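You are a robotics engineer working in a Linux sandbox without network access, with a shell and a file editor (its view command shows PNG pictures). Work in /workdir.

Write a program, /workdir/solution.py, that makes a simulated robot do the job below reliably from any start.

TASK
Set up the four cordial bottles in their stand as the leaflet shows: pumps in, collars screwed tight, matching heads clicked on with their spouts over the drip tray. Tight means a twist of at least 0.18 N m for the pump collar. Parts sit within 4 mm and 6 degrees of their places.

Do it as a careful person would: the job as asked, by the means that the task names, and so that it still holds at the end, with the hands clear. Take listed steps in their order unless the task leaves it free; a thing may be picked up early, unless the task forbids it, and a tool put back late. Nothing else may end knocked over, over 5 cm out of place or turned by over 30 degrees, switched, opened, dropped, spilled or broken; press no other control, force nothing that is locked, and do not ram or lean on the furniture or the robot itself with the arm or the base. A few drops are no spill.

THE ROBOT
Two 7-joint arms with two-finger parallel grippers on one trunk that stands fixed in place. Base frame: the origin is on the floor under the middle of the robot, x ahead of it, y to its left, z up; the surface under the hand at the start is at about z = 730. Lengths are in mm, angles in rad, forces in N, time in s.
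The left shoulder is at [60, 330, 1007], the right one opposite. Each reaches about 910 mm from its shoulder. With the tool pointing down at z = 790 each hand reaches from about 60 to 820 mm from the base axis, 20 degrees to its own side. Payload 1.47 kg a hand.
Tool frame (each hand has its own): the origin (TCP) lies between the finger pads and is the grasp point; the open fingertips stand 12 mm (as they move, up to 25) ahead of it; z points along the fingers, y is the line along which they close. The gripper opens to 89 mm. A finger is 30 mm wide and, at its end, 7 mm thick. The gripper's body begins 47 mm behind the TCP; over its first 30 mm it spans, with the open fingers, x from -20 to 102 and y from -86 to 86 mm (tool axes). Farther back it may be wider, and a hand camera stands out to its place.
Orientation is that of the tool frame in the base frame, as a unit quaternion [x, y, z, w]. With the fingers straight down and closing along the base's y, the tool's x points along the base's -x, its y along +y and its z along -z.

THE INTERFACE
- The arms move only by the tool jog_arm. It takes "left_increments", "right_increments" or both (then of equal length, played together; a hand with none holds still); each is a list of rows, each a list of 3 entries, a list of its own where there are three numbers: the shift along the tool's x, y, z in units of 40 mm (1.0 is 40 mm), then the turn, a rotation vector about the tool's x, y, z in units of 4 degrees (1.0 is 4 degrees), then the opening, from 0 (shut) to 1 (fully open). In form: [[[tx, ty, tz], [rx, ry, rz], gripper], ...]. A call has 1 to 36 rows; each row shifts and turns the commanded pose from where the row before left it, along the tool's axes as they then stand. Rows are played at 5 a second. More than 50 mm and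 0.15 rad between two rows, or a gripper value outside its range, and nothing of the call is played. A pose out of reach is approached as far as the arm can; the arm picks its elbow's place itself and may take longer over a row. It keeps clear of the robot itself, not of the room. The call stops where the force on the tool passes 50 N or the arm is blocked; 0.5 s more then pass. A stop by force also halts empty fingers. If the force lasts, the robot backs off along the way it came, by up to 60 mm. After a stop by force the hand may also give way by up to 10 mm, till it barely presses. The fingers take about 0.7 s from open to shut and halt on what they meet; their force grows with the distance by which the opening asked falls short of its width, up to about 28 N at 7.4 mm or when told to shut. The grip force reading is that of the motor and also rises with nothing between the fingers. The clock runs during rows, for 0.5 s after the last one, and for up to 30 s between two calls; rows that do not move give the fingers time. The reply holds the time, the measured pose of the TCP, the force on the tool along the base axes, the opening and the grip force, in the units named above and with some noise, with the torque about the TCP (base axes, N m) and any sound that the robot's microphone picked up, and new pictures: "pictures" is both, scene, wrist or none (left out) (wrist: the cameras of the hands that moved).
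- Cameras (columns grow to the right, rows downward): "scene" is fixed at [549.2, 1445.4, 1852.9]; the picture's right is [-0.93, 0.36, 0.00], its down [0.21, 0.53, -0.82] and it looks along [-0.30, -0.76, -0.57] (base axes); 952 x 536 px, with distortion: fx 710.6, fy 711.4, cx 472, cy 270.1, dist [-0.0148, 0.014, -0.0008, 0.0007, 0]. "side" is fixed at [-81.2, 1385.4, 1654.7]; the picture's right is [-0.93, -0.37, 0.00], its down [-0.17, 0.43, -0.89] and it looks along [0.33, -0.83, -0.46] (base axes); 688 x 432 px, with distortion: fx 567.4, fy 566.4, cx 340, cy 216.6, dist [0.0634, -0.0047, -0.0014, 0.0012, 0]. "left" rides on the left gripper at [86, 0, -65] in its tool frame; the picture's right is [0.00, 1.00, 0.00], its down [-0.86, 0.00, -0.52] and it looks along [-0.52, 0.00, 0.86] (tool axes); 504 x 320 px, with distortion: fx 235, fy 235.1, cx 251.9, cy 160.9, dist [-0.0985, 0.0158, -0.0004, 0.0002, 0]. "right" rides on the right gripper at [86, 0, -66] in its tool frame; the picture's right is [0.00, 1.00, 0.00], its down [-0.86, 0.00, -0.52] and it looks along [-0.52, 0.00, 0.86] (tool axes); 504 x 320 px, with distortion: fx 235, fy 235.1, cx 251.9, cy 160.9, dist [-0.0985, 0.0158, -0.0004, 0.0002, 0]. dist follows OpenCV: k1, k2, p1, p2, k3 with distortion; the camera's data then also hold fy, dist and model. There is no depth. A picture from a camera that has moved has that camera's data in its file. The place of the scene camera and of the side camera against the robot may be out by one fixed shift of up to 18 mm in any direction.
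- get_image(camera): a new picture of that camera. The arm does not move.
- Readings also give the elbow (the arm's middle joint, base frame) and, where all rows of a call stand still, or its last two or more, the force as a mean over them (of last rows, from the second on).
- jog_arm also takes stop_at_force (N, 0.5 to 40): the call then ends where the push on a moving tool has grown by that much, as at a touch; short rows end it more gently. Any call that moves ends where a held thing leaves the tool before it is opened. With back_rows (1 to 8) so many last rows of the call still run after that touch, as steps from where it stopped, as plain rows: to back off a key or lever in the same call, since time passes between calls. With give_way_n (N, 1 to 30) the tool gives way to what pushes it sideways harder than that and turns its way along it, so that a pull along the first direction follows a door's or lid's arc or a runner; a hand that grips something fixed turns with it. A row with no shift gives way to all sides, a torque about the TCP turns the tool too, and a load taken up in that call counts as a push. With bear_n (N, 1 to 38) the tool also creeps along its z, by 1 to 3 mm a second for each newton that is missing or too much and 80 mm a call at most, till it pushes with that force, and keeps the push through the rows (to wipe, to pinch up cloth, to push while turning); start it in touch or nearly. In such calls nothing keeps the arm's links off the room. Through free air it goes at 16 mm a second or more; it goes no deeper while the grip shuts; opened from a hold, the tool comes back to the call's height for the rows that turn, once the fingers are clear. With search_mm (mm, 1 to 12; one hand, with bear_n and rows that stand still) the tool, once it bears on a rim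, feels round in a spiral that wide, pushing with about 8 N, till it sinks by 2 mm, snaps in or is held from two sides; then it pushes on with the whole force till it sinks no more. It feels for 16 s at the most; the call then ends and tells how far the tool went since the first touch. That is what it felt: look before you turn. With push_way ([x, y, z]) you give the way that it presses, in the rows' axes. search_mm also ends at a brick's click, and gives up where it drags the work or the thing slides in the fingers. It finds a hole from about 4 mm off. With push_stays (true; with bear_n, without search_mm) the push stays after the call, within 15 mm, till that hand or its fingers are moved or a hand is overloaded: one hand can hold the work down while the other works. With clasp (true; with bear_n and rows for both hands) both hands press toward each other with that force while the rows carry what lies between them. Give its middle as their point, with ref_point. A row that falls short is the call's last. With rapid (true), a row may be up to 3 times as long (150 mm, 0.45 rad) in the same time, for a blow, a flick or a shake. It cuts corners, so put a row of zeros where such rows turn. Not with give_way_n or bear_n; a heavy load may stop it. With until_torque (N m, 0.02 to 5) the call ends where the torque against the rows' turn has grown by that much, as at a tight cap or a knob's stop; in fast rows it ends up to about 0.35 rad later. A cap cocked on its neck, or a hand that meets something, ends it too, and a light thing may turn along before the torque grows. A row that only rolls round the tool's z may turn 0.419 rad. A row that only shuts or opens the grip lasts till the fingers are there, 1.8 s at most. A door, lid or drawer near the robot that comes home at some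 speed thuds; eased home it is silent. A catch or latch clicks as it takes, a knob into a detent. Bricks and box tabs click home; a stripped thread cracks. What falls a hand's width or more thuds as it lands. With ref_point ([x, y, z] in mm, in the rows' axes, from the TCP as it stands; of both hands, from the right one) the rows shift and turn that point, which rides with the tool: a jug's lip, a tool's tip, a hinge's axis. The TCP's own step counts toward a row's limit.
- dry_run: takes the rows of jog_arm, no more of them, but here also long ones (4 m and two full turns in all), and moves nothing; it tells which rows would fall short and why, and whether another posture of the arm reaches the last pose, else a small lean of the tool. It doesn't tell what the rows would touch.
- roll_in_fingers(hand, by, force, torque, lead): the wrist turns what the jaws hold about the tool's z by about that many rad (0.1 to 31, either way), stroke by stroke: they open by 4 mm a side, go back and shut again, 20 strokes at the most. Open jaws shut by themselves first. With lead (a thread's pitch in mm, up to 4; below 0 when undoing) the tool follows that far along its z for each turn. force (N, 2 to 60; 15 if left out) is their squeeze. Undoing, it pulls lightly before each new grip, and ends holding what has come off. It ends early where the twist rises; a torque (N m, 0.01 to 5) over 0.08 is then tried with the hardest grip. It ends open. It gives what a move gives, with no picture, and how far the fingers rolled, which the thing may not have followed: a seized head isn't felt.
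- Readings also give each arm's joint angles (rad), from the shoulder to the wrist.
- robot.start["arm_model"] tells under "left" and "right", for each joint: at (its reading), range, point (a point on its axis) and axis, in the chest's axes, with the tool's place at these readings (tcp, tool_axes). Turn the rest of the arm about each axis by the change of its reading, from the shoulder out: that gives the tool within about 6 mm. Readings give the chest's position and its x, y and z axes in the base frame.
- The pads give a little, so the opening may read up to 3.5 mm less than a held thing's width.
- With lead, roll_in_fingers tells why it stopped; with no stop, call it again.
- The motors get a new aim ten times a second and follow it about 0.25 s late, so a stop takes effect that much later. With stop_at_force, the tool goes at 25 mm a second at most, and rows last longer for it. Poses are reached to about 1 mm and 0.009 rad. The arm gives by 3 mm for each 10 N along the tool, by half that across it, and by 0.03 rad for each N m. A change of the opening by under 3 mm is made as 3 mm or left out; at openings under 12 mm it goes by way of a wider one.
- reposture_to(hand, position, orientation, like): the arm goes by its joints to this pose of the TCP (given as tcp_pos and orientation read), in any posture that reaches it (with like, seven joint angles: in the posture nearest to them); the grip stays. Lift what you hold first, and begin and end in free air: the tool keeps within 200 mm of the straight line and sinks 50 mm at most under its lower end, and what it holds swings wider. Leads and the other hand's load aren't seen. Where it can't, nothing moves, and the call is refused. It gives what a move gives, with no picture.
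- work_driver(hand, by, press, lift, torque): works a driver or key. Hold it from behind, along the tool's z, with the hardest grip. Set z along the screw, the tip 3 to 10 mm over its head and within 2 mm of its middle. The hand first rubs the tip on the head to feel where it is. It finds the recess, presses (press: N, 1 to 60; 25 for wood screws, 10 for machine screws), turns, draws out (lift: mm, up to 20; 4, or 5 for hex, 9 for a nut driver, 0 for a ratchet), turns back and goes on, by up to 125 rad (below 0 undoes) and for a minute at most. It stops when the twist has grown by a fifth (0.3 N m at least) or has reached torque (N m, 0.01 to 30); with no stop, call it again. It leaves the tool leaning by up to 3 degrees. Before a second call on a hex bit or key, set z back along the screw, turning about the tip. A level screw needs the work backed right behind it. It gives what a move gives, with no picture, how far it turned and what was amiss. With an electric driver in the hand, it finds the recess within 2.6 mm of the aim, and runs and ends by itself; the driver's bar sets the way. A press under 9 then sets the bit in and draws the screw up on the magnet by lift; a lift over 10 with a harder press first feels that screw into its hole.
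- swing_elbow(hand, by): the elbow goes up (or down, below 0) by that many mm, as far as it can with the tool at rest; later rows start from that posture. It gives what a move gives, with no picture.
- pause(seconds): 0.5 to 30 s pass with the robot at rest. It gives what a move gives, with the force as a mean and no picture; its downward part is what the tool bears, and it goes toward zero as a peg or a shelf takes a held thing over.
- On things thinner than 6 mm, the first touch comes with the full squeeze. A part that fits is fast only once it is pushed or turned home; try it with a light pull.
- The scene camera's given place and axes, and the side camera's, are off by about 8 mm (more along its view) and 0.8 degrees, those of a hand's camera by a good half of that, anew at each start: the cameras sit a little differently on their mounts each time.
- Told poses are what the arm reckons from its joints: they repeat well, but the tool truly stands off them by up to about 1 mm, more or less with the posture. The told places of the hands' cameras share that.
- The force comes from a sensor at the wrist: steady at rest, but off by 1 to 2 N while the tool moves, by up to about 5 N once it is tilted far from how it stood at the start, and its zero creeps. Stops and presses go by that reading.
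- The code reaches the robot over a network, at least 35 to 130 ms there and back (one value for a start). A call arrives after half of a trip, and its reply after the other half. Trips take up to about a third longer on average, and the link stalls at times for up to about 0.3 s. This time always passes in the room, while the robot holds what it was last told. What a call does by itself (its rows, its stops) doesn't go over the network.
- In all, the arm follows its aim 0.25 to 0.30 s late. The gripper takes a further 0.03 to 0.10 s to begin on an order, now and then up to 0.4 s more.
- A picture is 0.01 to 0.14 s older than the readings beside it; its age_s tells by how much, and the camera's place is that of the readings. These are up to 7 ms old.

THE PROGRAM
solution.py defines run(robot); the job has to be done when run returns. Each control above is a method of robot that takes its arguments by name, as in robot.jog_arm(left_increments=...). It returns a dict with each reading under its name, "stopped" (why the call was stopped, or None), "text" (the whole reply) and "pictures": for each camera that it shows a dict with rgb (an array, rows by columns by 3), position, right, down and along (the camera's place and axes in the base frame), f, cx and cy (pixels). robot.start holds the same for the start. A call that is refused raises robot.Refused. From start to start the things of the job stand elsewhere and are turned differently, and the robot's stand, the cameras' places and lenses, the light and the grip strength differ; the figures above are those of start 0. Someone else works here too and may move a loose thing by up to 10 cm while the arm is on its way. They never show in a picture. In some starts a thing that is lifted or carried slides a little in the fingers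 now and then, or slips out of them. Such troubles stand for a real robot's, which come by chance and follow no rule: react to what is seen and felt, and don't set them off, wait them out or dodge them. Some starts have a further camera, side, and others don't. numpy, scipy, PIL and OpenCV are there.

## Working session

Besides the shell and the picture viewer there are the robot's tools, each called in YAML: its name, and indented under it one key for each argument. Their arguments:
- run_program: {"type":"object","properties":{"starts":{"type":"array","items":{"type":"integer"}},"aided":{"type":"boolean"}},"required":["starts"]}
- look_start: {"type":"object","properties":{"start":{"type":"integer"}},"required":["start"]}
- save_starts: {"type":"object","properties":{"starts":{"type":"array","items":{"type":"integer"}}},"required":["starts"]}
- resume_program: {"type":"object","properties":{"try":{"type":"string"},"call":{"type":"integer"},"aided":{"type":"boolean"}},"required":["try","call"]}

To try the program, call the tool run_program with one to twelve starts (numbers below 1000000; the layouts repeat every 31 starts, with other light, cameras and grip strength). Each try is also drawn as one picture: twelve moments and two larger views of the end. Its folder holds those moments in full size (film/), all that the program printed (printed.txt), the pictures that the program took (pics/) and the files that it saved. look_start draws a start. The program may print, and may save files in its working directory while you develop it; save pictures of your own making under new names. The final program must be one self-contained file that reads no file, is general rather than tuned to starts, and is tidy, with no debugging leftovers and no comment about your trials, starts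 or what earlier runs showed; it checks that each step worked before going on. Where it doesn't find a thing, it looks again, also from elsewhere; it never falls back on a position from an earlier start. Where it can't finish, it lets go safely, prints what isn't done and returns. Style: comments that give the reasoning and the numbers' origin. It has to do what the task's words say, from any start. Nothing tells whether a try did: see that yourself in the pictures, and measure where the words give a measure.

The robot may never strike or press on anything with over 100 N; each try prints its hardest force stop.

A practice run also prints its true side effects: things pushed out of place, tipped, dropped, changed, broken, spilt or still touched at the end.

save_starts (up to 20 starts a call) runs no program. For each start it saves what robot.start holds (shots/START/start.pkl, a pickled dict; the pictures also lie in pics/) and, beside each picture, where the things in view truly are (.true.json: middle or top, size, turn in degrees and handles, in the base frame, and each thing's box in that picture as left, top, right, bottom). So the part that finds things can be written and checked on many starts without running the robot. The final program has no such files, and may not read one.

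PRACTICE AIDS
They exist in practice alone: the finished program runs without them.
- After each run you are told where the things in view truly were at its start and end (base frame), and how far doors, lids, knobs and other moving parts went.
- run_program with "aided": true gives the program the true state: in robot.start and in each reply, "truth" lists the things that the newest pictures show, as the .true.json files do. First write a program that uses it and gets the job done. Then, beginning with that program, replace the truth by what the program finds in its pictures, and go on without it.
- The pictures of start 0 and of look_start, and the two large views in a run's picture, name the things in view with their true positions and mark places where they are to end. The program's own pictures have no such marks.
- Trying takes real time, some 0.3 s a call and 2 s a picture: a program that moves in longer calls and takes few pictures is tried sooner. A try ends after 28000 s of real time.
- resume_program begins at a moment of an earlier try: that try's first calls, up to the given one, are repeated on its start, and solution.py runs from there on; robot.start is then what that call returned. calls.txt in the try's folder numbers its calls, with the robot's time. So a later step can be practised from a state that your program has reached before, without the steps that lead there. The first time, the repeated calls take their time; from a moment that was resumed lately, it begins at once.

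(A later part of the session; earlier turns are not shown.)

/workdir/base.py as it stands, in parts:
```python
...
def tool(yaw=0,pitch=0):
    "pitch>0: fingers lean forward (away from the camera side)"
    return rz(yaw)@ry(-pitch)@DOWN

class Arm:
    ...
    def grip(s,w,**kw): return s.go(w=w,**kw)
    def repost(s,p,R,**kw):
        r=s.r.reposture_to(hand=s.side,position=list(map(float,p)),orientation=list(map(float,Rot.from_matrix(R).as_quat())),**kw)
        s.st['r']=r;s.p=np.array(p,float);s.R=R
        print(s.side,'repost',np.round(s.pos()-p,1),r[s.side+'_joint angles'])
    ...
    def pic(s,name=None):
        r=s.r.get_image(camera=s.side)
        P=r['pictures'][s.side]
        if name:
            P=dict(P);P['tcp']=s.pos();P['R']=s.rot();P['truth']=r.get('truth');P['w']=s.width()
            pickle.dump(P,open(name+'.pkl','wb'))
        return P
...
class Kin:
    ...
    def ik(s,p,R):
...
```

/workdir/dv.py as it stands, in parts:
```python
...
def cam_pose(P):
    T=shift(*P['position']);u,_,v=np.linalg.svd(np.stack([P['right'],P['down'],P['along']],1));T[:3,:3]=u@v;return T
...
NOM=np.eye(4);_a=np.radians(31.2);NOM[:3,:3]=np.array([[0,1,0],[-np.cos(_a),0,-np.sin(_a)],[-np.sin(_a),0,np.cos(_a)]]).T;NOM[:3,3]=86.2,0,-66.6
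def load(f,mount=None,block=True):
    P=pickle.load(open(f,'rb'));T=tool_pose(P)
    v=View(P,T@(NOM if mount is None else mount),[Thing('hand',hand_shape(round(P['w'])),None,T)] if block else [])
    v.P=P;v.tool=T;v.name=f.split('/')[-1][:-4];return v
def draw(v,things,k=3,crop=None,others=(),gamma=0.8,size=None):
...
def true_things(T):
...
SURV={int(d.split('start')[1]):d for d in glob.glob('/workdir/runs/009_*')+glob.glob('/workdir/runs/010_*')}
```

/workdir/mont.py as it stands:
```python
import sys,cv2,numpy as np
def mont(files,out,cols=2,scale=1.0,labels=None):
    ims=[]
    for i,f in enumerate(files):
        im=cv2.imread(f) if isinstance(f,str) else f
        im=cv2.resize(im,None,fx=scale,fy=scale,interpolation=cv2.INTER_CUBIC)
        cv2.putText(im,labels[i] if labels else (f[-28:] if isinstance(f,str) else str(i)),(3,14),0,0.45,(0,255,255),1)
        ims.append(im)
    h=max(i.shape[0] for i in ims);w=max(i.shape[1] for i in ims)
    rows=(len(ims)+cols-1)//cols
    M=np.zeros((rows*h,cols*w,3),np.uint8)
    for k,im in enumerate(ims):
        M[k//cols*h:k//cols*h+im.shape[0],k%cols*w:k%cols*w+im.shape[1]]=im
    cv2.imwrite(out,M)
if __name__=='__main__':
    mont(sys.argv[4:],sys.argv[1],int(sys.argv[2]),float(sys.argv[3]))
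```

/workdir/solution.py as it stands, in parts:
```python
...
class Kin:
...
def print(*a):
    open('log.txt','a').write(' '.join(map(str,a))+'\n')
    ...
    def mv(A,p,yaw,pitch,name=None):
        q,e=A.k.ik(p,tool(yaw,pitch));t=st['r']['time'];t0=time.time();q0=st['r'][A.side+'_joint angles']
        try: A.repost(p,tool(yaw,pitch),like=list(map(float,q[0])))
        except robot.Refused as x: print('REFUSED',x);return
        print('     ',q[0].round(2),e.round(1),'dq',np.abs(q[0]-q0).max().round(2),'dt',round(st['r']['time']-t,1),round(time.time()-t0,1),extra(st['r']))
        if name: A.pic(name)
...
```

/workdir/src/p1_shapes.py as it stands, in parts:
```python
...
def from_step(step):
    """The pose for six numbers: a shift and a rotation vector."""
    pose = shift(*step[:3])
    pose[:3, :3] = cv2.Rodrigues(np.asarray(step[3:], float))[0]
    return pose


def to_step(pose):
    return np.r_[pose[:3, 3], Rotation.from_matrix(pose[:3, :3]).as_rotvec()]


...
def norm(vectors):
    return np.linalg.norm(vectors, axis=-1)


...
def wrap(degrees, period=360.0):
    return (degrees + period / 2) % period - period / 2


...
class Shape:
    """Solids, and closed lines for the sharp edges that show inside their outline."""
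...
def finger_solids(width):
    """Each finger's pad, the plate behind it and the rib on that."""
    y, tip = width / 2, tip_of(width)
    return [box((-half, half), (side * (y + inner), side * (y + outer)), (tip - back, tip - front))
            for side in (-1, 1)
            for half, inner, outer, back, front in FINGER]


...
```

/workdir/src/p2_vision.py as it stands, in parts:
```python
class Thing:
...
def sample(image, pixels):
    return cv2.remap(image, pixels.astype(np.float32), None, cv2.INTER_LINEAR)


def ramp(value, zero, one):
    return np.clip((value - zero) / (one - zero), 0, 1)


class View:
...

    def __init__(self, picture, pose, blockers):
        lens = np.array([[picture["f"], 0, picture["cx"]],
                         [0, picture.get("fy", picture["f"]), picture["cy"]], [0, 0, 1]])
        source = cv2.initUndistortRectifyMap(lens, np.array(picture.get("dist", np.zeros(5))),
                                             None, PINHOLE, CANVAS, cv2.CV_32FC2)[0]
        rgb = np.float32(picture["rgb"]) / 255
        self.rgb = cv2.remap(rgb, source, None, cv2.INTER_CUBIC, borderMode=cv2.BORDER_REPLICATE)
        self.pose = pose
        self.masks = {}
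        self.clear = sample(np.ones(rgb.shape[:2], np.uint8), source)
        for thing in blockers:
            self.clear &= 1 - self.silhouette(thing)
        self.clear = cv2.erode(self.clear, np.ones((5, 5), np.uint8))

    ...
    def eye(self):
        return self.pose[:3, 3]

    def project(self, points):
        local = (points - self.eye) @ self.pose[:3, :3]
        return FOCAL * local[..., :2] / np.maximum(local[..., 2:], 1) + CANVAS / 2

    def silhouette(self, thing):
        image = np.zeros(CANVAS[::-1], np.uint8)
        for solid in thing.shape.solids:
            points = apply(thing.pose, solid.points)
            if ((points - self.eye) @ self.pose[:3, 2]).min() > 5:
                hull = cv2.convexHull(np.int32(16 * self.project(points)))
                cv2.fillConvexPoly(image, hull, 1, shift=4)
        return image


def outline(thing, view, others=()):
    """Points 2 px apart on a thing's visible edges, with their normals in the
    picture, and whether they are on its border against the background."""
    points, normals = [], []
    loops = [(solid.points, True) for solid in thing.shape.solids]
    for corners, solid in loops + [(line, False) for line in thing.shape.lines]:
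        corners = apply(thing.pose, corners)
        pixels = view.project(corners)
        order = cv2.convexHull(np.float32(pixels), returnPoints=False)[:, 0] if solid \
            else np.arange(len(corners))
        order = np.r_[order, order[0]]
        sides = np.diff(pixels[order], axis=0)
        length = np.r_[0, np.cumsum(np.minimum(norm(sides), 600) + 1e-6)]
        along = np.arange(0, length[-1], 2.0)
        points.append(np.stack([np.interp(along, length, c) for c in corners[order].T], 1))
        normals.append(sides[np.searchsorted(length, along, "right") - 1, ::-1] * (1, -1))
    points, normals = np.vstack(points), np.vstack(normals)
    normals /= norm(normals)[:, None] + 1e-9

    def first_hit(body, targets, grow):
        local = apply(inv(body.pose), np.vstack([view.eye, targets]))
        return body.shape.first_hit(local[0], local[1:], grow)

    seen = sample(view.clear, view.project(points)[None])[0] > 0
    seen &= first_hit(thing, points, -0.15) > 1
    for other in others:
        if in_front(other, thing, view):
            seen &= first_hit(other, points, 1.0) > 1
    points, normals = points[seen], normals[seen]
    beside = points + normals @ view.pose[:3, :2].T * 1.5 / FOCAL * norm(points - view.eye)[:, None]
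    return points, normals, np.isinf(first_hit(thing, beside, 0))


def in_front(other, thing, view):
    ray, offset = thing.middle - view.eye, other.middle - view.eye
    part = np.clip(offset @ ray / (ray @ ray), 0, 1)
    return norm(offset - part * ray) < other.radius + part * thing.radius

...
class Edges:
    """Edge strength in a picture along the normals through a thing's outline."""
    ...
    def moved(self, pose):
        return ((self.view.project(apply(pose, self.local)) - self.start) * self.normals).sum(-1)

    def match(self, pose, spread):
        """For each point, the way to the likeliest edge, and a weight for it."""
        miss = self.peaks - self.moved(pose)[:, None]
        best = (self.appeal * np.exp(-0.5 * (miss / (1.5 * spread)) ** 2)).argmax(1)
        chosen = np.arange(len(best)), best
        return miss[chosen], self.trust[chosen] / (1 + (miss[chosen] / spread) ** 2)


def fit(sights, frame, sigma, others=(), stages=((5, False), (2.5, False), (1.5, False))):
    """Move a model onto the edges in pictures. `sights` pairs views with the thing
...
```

```bash
cd /workdir && python - <<'E'
s=open('src/p2_vision.py').read()
s=s.replace('''        return image


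def outline''','''        return image

    def mask(self, colour):
        """How much each pixel looks like that colour, from 0 to 1."""
        if colour not in self.masks:
            self.masks[colour] = np.float32(colour_mask(self.rgb * self.gain, colour))
        return self.masks[colour]


def colour_mask(rgb, colour):
    """The limits lie between the colours as measured with the table's wood at WOOD:
    hue 3 red, 26 the stand, 35 the table, 47 yellow, 139 green, 181 teal."""
    rgb = np.float32(np.clip(cv2.GaussianBlur(rgb, None, 0.5), 0.01, None))
    hue, saturation, value = cv2.split(cv2.cvtColor(rgb, cv2.COLOR_RGB2HSV))

    def band(centre, half, fade):
        return ramp(abs(wrap(hue - centre)), half + fade, half) * ramp(value * saturation, 0.04, 0.09)

    if colour == "black":       # glare greys a collar's top, so compare with its surroundings
        around = cv2.morphologyEx(value, cv2.MORPH_CLOSE, np.ones((91, 91), np.uint8))
        dark = np.maximum(ramp(value / around, 0.8, 0.55), ramp(value, 0.2, 0.14))
        return dark * ramp(value * saturation, 0.1, 0.06)
    if colour == "white":       # in blue, pumps outshine both the wood and the grey
        blue = rgb[..., 2]
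        around = cv2.morphologyEx(blue, cv2.MORPH_OPEN, np.ones((41, 41), np.uint8))
        return ramp(blue / around, 1.1, 1.35) * ramp(saturation, 0.32, 0.2)
    if colour == "paper":
        return ramp(value, 0.5, 0.62) * ramp(saturation, 0.28, 0.2)
    if colour == "yellow":      # near the wood in hue, but far purer
        pure = ramp((rgb[..., 1] - rgb[..., 2]) / value, 0.42, 0.54) * band(50, 12, 5)
        return np.maximum(pure, band(56, 11, 4) * ramp(saturation, 0.25, 0.4))
    centre, half, fade, pale = {"red": (0, 10, 6, 0.25), "brown": (24, 5, 3, 0.25),
                                "green": (132, 24, 8, 0.15), "teal": (181, 14, 8, 0.15)}[colour]
    return band(centre, half, fade) * ramp(saturation, pale, pale + 0.2)


WOOD = np.array([0.68, 0.55, 0.36])


def white_balance(views):
    """Gains that bring the table's wood, the brighter and redder half of what the
    views show at table height, to WOOD."""
    grid = np.stack(np.meshgrid(np.arange(380, 720, 8), np.arange(-550, 600, 8), TABLE), -1)[:, :, 0]
    rgb = np.vstack([sample(v.rgb, v.project(grid))[sample(v.clear, v.project(grid)) > 0]
                     for v in views])
    rgb = rgb[rgb[:, 1] > np.percentile(rgb[:, 1], 30)]
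    redness = rgb[:, 0] / (rgb[:, 2] + 0.01)
    return WOOD / np.median(rgb[redness > np.median(redness)], axis=0)


def outline''')
s=s.replace('''picture, pose, blockers):''','''picture, pose, blockers, gain=1.0):''').replace('''        self.pose = pose
        self.masks''','''        self.pose, self.gain = pose, gain
        self.masks''')
open('src/p2_vision.py','w').write(s)
E
cat >> dv.py <<'E'
def survey(s,mounts=None):
    d=SURV[s];S=pickle.load(open(d+'/start.pkl','rb'));out=[]
    if mounts is None and os.path.exists('/workdir/mounts.pkl'): mounts=pickle.load(open('/workdir/mounts.pkl','rb'))
    for c in 'LR':
        vs=[load(f,mounts[s,c] if mounts else None) for f in sorted(glob.glob(d+f'/{c}?.pkl'))];g=white_balance(vs)
        for v in vs: v.gain=g
        out+=vs
    return out,true_things(S['truth'])
def maskpic(v):
    im=np.zeros(v.rgb.shape,np.float32)+0.25
    for c,col in (('paper',(.6,.4,.4)),('brown',(.1,.3,.6)),('black',(1,0,1)),('white',(1,1,1)),('red',(0,0,1)),('green',(0,1,0)),('teal',(1,1,0)),('yellow',(0,1,1))):
        m=v.mask(c)[...,None];im=im*(1-m)+m*np.array(col)
    return np.uint8(255*im*v.clear[...,None])
E
cat > g1.py <<'E'
from dv import *
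ims=[]
for s,names in ((29,('L1','R1')),(3,('R2','R5')),(26,('R3','L3')),(14,('R4','L4'))):
    vs,T=survey(s)
    for v in vs:
        if v.name in names: ims+=[np.uint8(255*np.clip(v.rgb*v.gain,0,1))[::-1,::-1,::-1].copy(),maskpic(v)[::-1,::-1].copy()]
mont(ims,'v/m1.png',4,0.86)
E
python g1.py
```

```text
(no output)
```

View /workdir/v/m1.png

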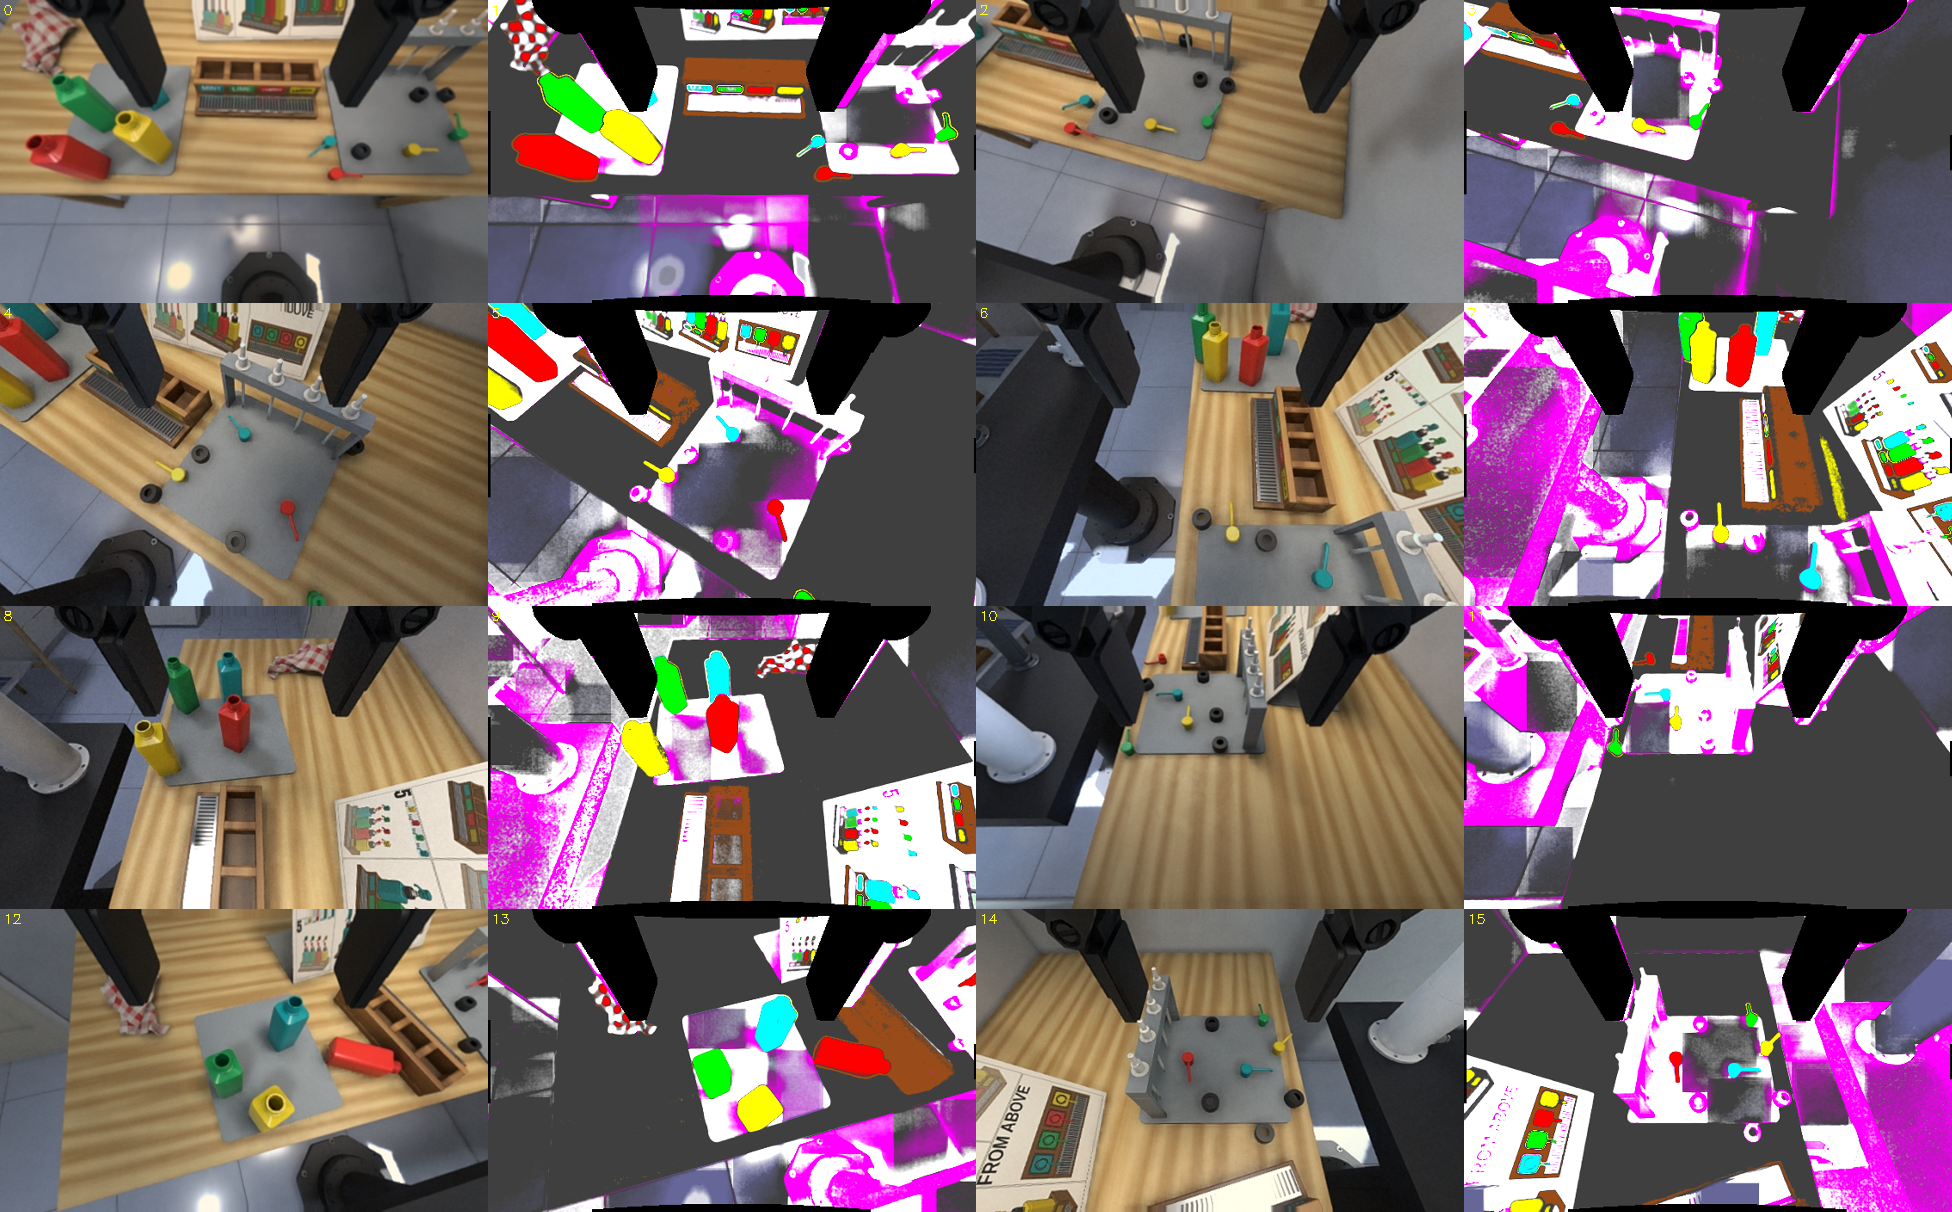

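```bash
cd /workdir && python - <<'E'
s=open('src/p2_vision.py').read()
i=s.index('    if colour == "black"');j=s.index('    if colour == "yellow"')
s=s[:i]+'''    # Grey things differ from their background only by degree, so these masks are slopes.
    if colour == "black":
        return ramp(np.log(value), -0.3, -2.0) * ramp(value * saturation, 0.2, 0.07)
    if colour == "white":
        return ramp(np.log(rgb.min(2)), -1.3, -0.1) * ramp(saturation, 0.5, 0.2)
    if colour == "edge":
        step = cv2.morphologyEx(rgb, cv2.MORPH_GRADIENT, np.ones((3, 3), np.uint8))
        return ramp(norm(step), 0.05, 0.15) * cv2.dilate(ramp(saturation, 0.25, 0.15), None)
'''+s[j:]
open('src/p2_vision.py','w').write(s)
E
cat > c2.py <<'E'
from dv import *
def mount_truth(vs,T,M,told=False):
    for reach in (5,2.5,1.5,1.5):
        base=[cam_pose(v.P)@inv(NOM) if told else v.tool for v in vs]
        for v,b in zip(vs,base): v.pose=b@M
        E=[(Edges(t,v,[x for x in T if x is not t],reach),t,b) for v,b in zip(vs,base) for t in T if not t.tilt and t.shape is not STAND];E=[e for e in E if len(e[0].local)]
        for sp in reach*np.array([.8,.6,.4]):
            nd=np.array([.05]*3+[5e-4]*3);mv=[]
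            for d in np.vstack([np.diag(nd),np.zeros(6)]):
                for v,b in zip(vs,base): v.pose=b@M@from_step(d)
                mv.append(np.hstack([e.moved(t.pose) for e,t,b in E]))
            J=(np.array(mv[:6])-mv[6])/nd[:,None];m,w=np.hstack([e.match(t.pose,sp) for e,t,b in E])
            M=M@from_step(np.linalg.solve(J*w@J.T,J*w@m))
    return M,w.mean()
def mount_fing(vs):
    for v in vs: v.pose=NOM
    P,sh=fit([(v,Thing('f',Shape(finger_solids(v.P['w'])),'black',np.eye(4))) for v in vs],NOM,[4]*3+[.005]*3,stages=((24,True),(10,True),(4,False),(1.5,False)))
    return inv(P)@NOM,sh
fmt=lambda M:np.array2string(to_step(inv(NOM)@M)*[1,1,1,57.3,57.3,57.3],precision=2,suppress_small=True,floatmode='fixed',sign=' ')
if __name__=='__main__':
  out={}
  for s in sorted(SURV):
    for c in 'LR':
        fs=sorted(glob.glob(SURV[s]+f'/{c}?.pkl'));T=true_things(pickle.load(open(SURV[s]+'/start.pkl','rb'))['truth'])
        vs=[load(f,None,False) for f in fs];g=white_balance(vs)
        for v in vs:v.gain=g
        Mf,sh=mount_fing(vs)
        vs=[load(f,Mf) for f in fs];Mt,w=mount_truth(vs,T,Mf);Mt2,w2=mount_truth(vs,T,Mf,True)
        off=np.mean([cam_pose(v.P)[:3,3]-(v.tool@NOM)[:3,3] for v in vs],0)
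        print(s,c,fmt(Mt),'%.3f %.3f'%(w,w2),off.round(1),'fing %.2f'%sh,(to_step(Mf@inv(Mt))*[1,1,1,57.3,57.3,57.3]).round(1));out[s,c]=Mt
  pickle.dump(out,open('mounts_true.pkl','wb'))
E
time python c2.py
```

```text
0 L [-13.60  -0.86  -6.59   0.62   1.70   1.16] 0.298 0.278 [ 1.1 -0.2 -0.9] fing 0.22 [-0.8  8.4  1.8  0.2  0.5  0.9]
0 R [ 1.45 -0.03  2.37  1.97  0.39  0.40] 0.247 0.247 [ 0.6 -0.5  0. ] fing 0.24 [-2.7  0.5 -0.7  0.   1.1 -0.1]
3 L [-6.79  6.06  3.84  1.30  0.79  0.87] 0.372 0.365 [ 0.7 -0.9  0.3] fing 0.23 [3.4 3.4 1.1 0.8 1.1 0.1]
3 R [ 7.26  7.52  5.94  2.59 -1.00  0.25] 0.264 0.243 [ 0.3 -1.1  0.1] fing 0.23 [ 6.  -6.3 -2.2 -0.5  0.2 -0.5]
4 L [-1.07 -1.31 -5.45 -0.09  0.17 -0.35] 0.537 0.525 [ 1.1 -0.1  0.6] fing 0.24 [0.5 0.  0.6 0.  0.7 0.1]
4 R [ 5.52  3.23 -7.08  0.78  0.32  0.20] 0.609 0.660 [ 0.8 -0.5 -0. ] fing 0.19 [-0.8 -0.8  3.3  0.1 -0.1  0.2]
6 L [-0.59  1.86 -2.27  0.34  0.14 -0.07] 0.518 0.501 [-0.6 -0.5  0.2] fing 0.23 [ 1.2 -0.2  1.4 -0.4  0.6 -0.1]
6 R [ 2.11  1.21  4.56  2.63 -0.00  0.18] 0.191 0.188 [-0.8 -0.4 -0. ] fing 0.24 [-1.4 -1.3  0.2 -0.2  0.7 -0.1]
7 L [-15.89   0.76  -8.02   0.66   1.97   1.13] 0.217 0.206 [0.7 0.1 0.3] fing 0.15 [-2.9 11.1  3.5  0.6  0.3  1.1]
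7 R [ 4.13  5.41  8.50  1.72 -0.06 -0.49] 0.256 0.263 [ 0.8 -0.5  0.1] fing 0.27 [ 1.4 -2.8 -0.4 -0.5  0.8  0.2]
9 L [-3.99  0.57  1.86  0.01 -0.34  0.28] 0.546 0.470 [-0.6  1.2  0.6] fing 0.21 [-1.2  0.2  0.5  0.4  1.1 -0.2]
9 R [-5.25  8.11 -2.86  1.53 -0.88 -1.12] 0.236 0.248 [-0.2  0.9  0.1] fing 0.16 [2.9 0.3 1.5 0.7 0.  0.6]
10 L [ 1.42  9.55 -1.73  0.78  0.39 -0.33] 0.340 0.305 [-1.1  0.6 -0.1] fing 0.14 [ 1.6 -0.7  5.1 -0.  -0.2 -1.3]
10 R [ 1.86  1.90  1.54  0.11  0.28 -0.38] 0.525 0.520 [-0.7  0.7  0. ] fing 0.21 [-0.2 -0.9  0.3  0.7  1.2  0.7]
14 L [-2.94 -4.21 10.41  0.67  0.01 -1.96] 0.237 0.227 [-0.8 -0.2  0.2] fing 0.20 [-5.3  2.3 -2.5  0.2  2.1 -0.1]
14 R [ 1.58  2.22 -5.83  0.11 -0.18  0.14] 0.623 0.549 [-0.8  0.2 -0.2] fing 0.24 [-0.1  0.1  0.8 -0.2  1.  -0.2]
16 L [-0.59  5.65 -4.30  0.30 -0.18  0.21] 0.472 0.426 [-1.4  0.3  0.2] fing 0.19 [-0.4 -1.4  0.5 -0.3 -0.2 -0.1]
16 R [  3.11  10.85   6.23   1.99   0.44   0.20] 0.314 0.240 [-0.8  0.5 -0. ] fing 0.20 [ 5.9 -0.4  2.1 -0.3  0.2 -0.3]
17 L [-2.82  6.37  7.84  3.30  0.39  0.35] 0.173 0.160 [-0.4  1.1  0.4] fing 0.24 [ 5.8  2.9 -0.2  0.4  0.1 -0.1]
17 R [ 9.09  6.18  6.13  2.36 -1.52 -0.04] 0.214 0.189 [-0.   0.9 -0.1] fing 0.20 [ 5.1 -8.5 -1.8 -0.8  0.5 -0.6]
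18 L [-2.29  2.49  4.54  0.01 -0.33  0.06] 0.556 0.509 [-0.6 -0.5  0. ] fing 0.22 [-0.8 -0.2  0.3  0.2  1.2 -0.2]
18 R [ 2.24  3.48  3.57  0.84  0.46  0.40] 0.500 0.421 [-0.9 -0.2 -0.1] fing 0.21 [-0.2  0.4  1.4 -0.1  1.2  0.1]
21 L [-4.04  0.56 -4.27  0.26  0.11  0.27] 0.557 0.558 [-0.4 -0.8  0.2] fing 0.24 [-0.6 -0.   0.5  0.1 -0.  -0.1]
21 R [-1.15  3.34  2.40  0.08 -0.48  0.27] 0.577 0.586 [-0.8 -0.6 -0. ] fing 0.26 [ 0.  -0.5  0.6  0.6  0.7 -0.2]
22 L [-7.17 -2.25  2.24  0.49 -0.29 -0.71] 0.588 0.540 [-0.8 -0.9  0.4] fing 0.21 [-1.  -0.   1.1  0.6  1.1 -0.1]
22 R [ 0.24  3.60 -3.25 -0.75 -0.13 -0.38] 0.505 0.516 [-0.8 -0.8  0. ] fing 0.23 [-1.6 -0.  -0.5  0.7  1.2  0.5]
24 L [-2.25  6.29  3.61  0.06  0.06 -0.57] 0.555 0.523 [-1.4 -0.5 -1.4] fing 0.22 [-0.4  0.5  1.5  0.6 -0.2  0.5]
24 R [ 0.13  8.09  1.95  2.74  0.41  0.28] 0.266 0.246 [ 0.1 -0.8 -0.1] fing 0.20 [ 3.  -0.1  2.4  0.5  0.3  0. ]
26 L [ 0.43  1.53 -0.53  0.33  0.41 -0.09] 0.531 0.541 [-0.8 -0.7  0.3] fing 0.26 [-0.7 -0.4  0.3 -0.2  0.6  0.2]
26 R [ 4.05  6.60 -3.25  0.36 -1.06 -0.14] 0.427 0.264 [-1.  -0.6  0.1] fing 0.12 [-1.6 -2.   7.  -1.1  1.  -0.9]
28 L [-2.84  5.59  8.37  0.77 -0.20 -0.28] 0.455 0.301 [-1.   0.1  0.5] fing 0.27 [ 1.6 -1.   1.9  0.7  1.1  0.3]
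28 R [-2.99  2.35 -3.97  0.40  0.02  0.05] 0.565 0.535 [-1.1  0.2  0. ] fing 0.23 [-0.5  0.4  1.4  0.7  0.7  0.4]
29 L [-1.45  3.57  7.70  0.62  0.61  0.25] 0.326 0.285 [ 0.8 -0.3  0.4] fing 0.22 [ 1.7  2.5  0.3  0.   1.1 -0.3]
29 R [ 2.71  3.13  0.41  0.12 -0.31  0.16] 0.561 0.563 [ 0.7 -0.4  0.2] fing 0.22 [-0.4 -0.8  0.9 -0.3  0.5 -0.3]
30 L [ 2.37  1.64 -0.03 -0.17  0.28 -0.26] 0.464 0.352 [0.1 0.8 0.2] fing 0.22 [-0.4 -0.6  0.8 -0.8  0.9 -0.5]
30 R [ 2.18  7.94  5.78  2.85  0.01  0.45] 0.211 0.209 [ 0.4  0.5 -0.1] fing 0.20 [ 3.9 -1.2 -0.2 -0.   0.1 -0.1]
real	1m40.604s
user	3m0.643s
sys	0m5.536s
```

```bash
cd /workdir && export OMP_NUM_THREADS=1 && sed -i '2i import os;os.environ["OMP_NUM_THREADS"]=os.environ["OPENBLAS_NUM_THREADS"]="1"' dv.py && cat > g1.py <<'E'
from dv import *
Mt=pickle.load(open('mounts_true.pkl','rb'));ims=[]
for s,c in ((14,'R'),(22,'L'),(21,'R')):
    vs=[load(f,Mt[s,c],False) for f in sorted(glob.glob(SURV[s]+f'/{c}?.pkl'))]
    v=vs[0];v.rgb=np.mean([x.rgb for x in vs],0);print([x.P['w'] for x in vs])
    t=Thing('f',Shape(finger_solids(v.P['w'])),'black',v.tool)
    im=draw(v,[t],k=6,gamma=0.6);ims+=[im[1150:2020,680:1330]]
mont(ims,'v/m1.png',3)
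E
python g1.py
```

```text
[88.9, 88.9, 88.9, 88.9, 88.9]
[88.8, 88.8, 88.8, 88.8]
[88.7, 88.7, 88.7, 88.7, 88.7]
```

View /workdir/v/m1.png

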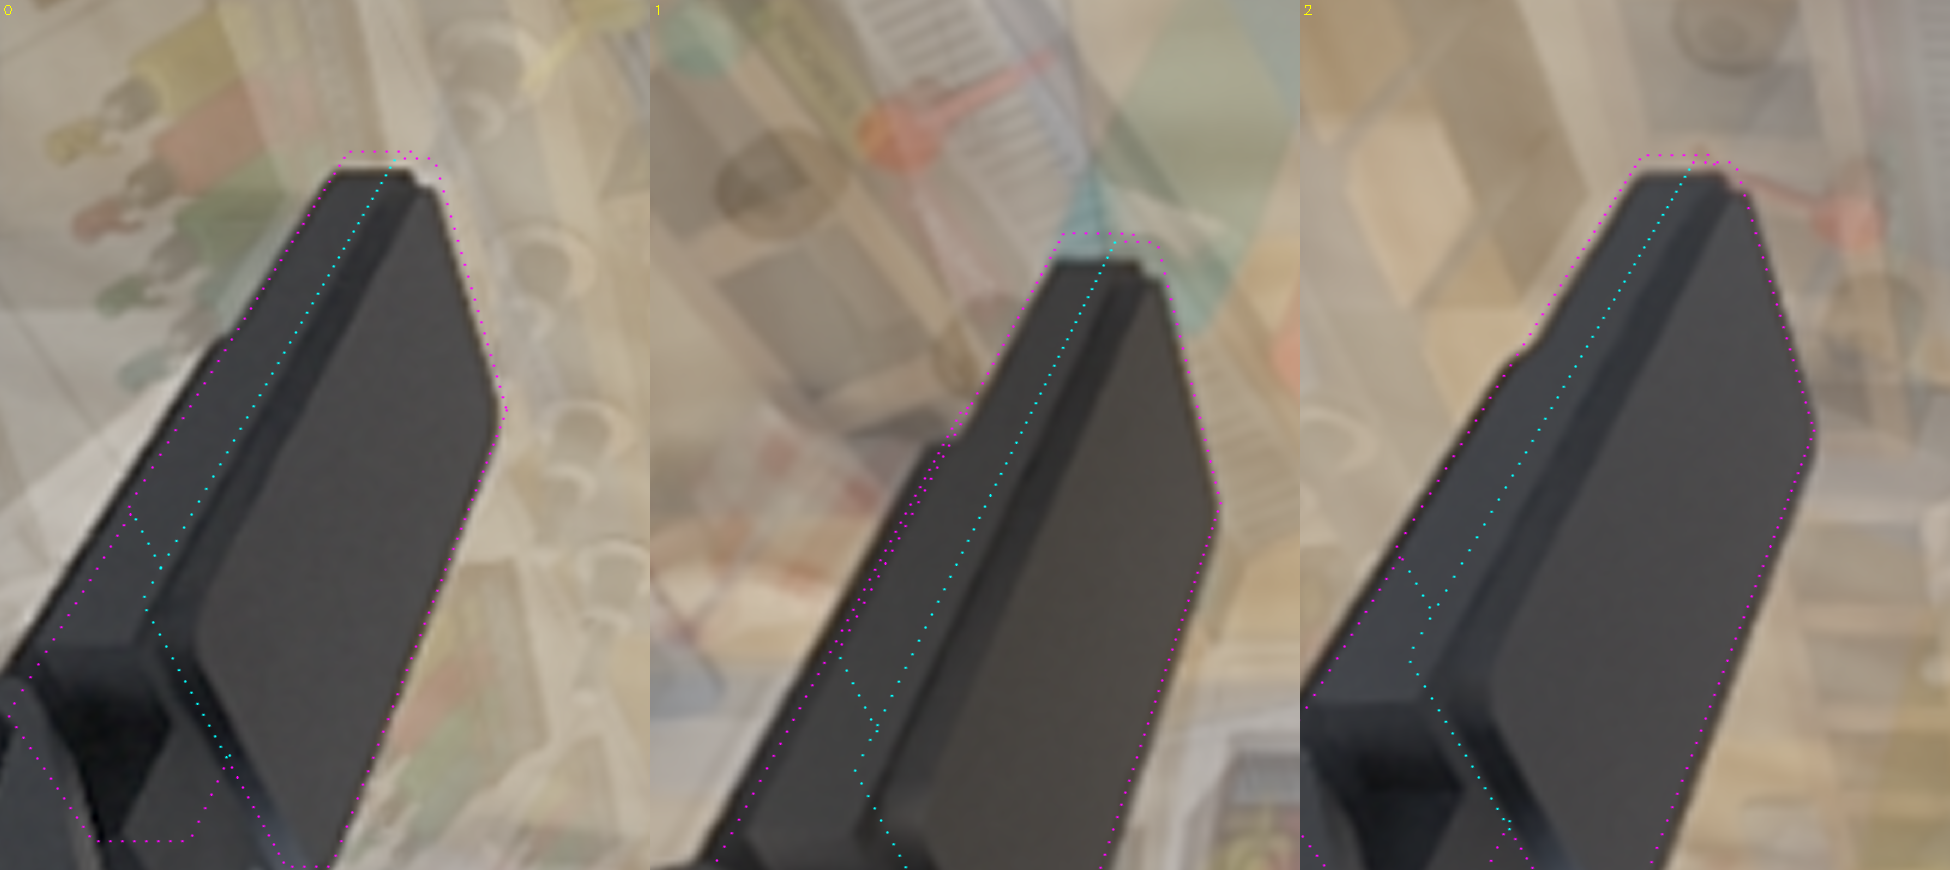

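```bash
cd /workdir && cat base.py > solution.py && cat >> solution.py <<'E'
def print(*a):
    open('log.txt','a').write(' '.join(map(str,a))+'\n')
def run(robot):
    st={'r':robot.start}
    pickle.dump(robot.start,open('start.pkl','wb'))
    L=Arm(robot,'left',st);R=Arm(robot,'right',st)
    for A in (L,R): A.k=Kin(robot.start['arm_model'][A.side],np.array(robot.start['chest position']));A.n=0
    T=robot.start['truth']
    get=lambda n:[np.array(t['centre']) for t in T if t['name']==n]
    def mv(A,p,yaw,pitch,pic=True):
        q,e=A.k.ik(p,tool(yaw,pitch))
        if e[0]>0.5 or abs(q[0,6])>3: return False
        try: A.repost(p,tool(yaw,pitch),like=list(map(float,q[0])))
        except robot.Refused as x: print('REFUSED',x);return False
        if pic:
            A.grip((89,50,20)[A.n%3],hold=4);A.pic(f'{A.side[0].upper()}{A.n:02d}');A.n+=1
        return True
    mv(R,[400,-400,1050],30,0,False)
    B=get('cordial bottle');S=get('bottle stand')[0];P=np.array(get('pump'))
    for b,yaw in zip(B+B[2:3],(30,100,160,-110,-60)): mv(L,[b[0],b[1],935],yaw,0)
    mv(L,[S[0],S[1],1000],-70,0)
    mv(L,[S[0],S[1],940],-120,0);mv(L,[S[0],S[1],940],90,0);mv(L,[S[0],S[1],940],0,10)
    mv(L,[400,400,1050],60,0,False)
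    mv(R,[*P[1,:2],955],40,15);mv(R,[*P[2,:2],955],100,0)
    X=get('pump collar')+get('pump head')
    X.sort(key=lambda x:x[1])
    for x,yaw in zip(X,(130,170,-130,-90,-40,60,100)):
        near=np.linalg.norm((P-x)[:,:2],axis=1).min()<160
        if mv(R,[x[0],x[1],945],yaw,0,near) and not near:
            mv(R,[x[0],x[1],825],yaw,0);mv(R,[x[0],x[1],945],yaw,0)
E
```

```text
(no output)
```

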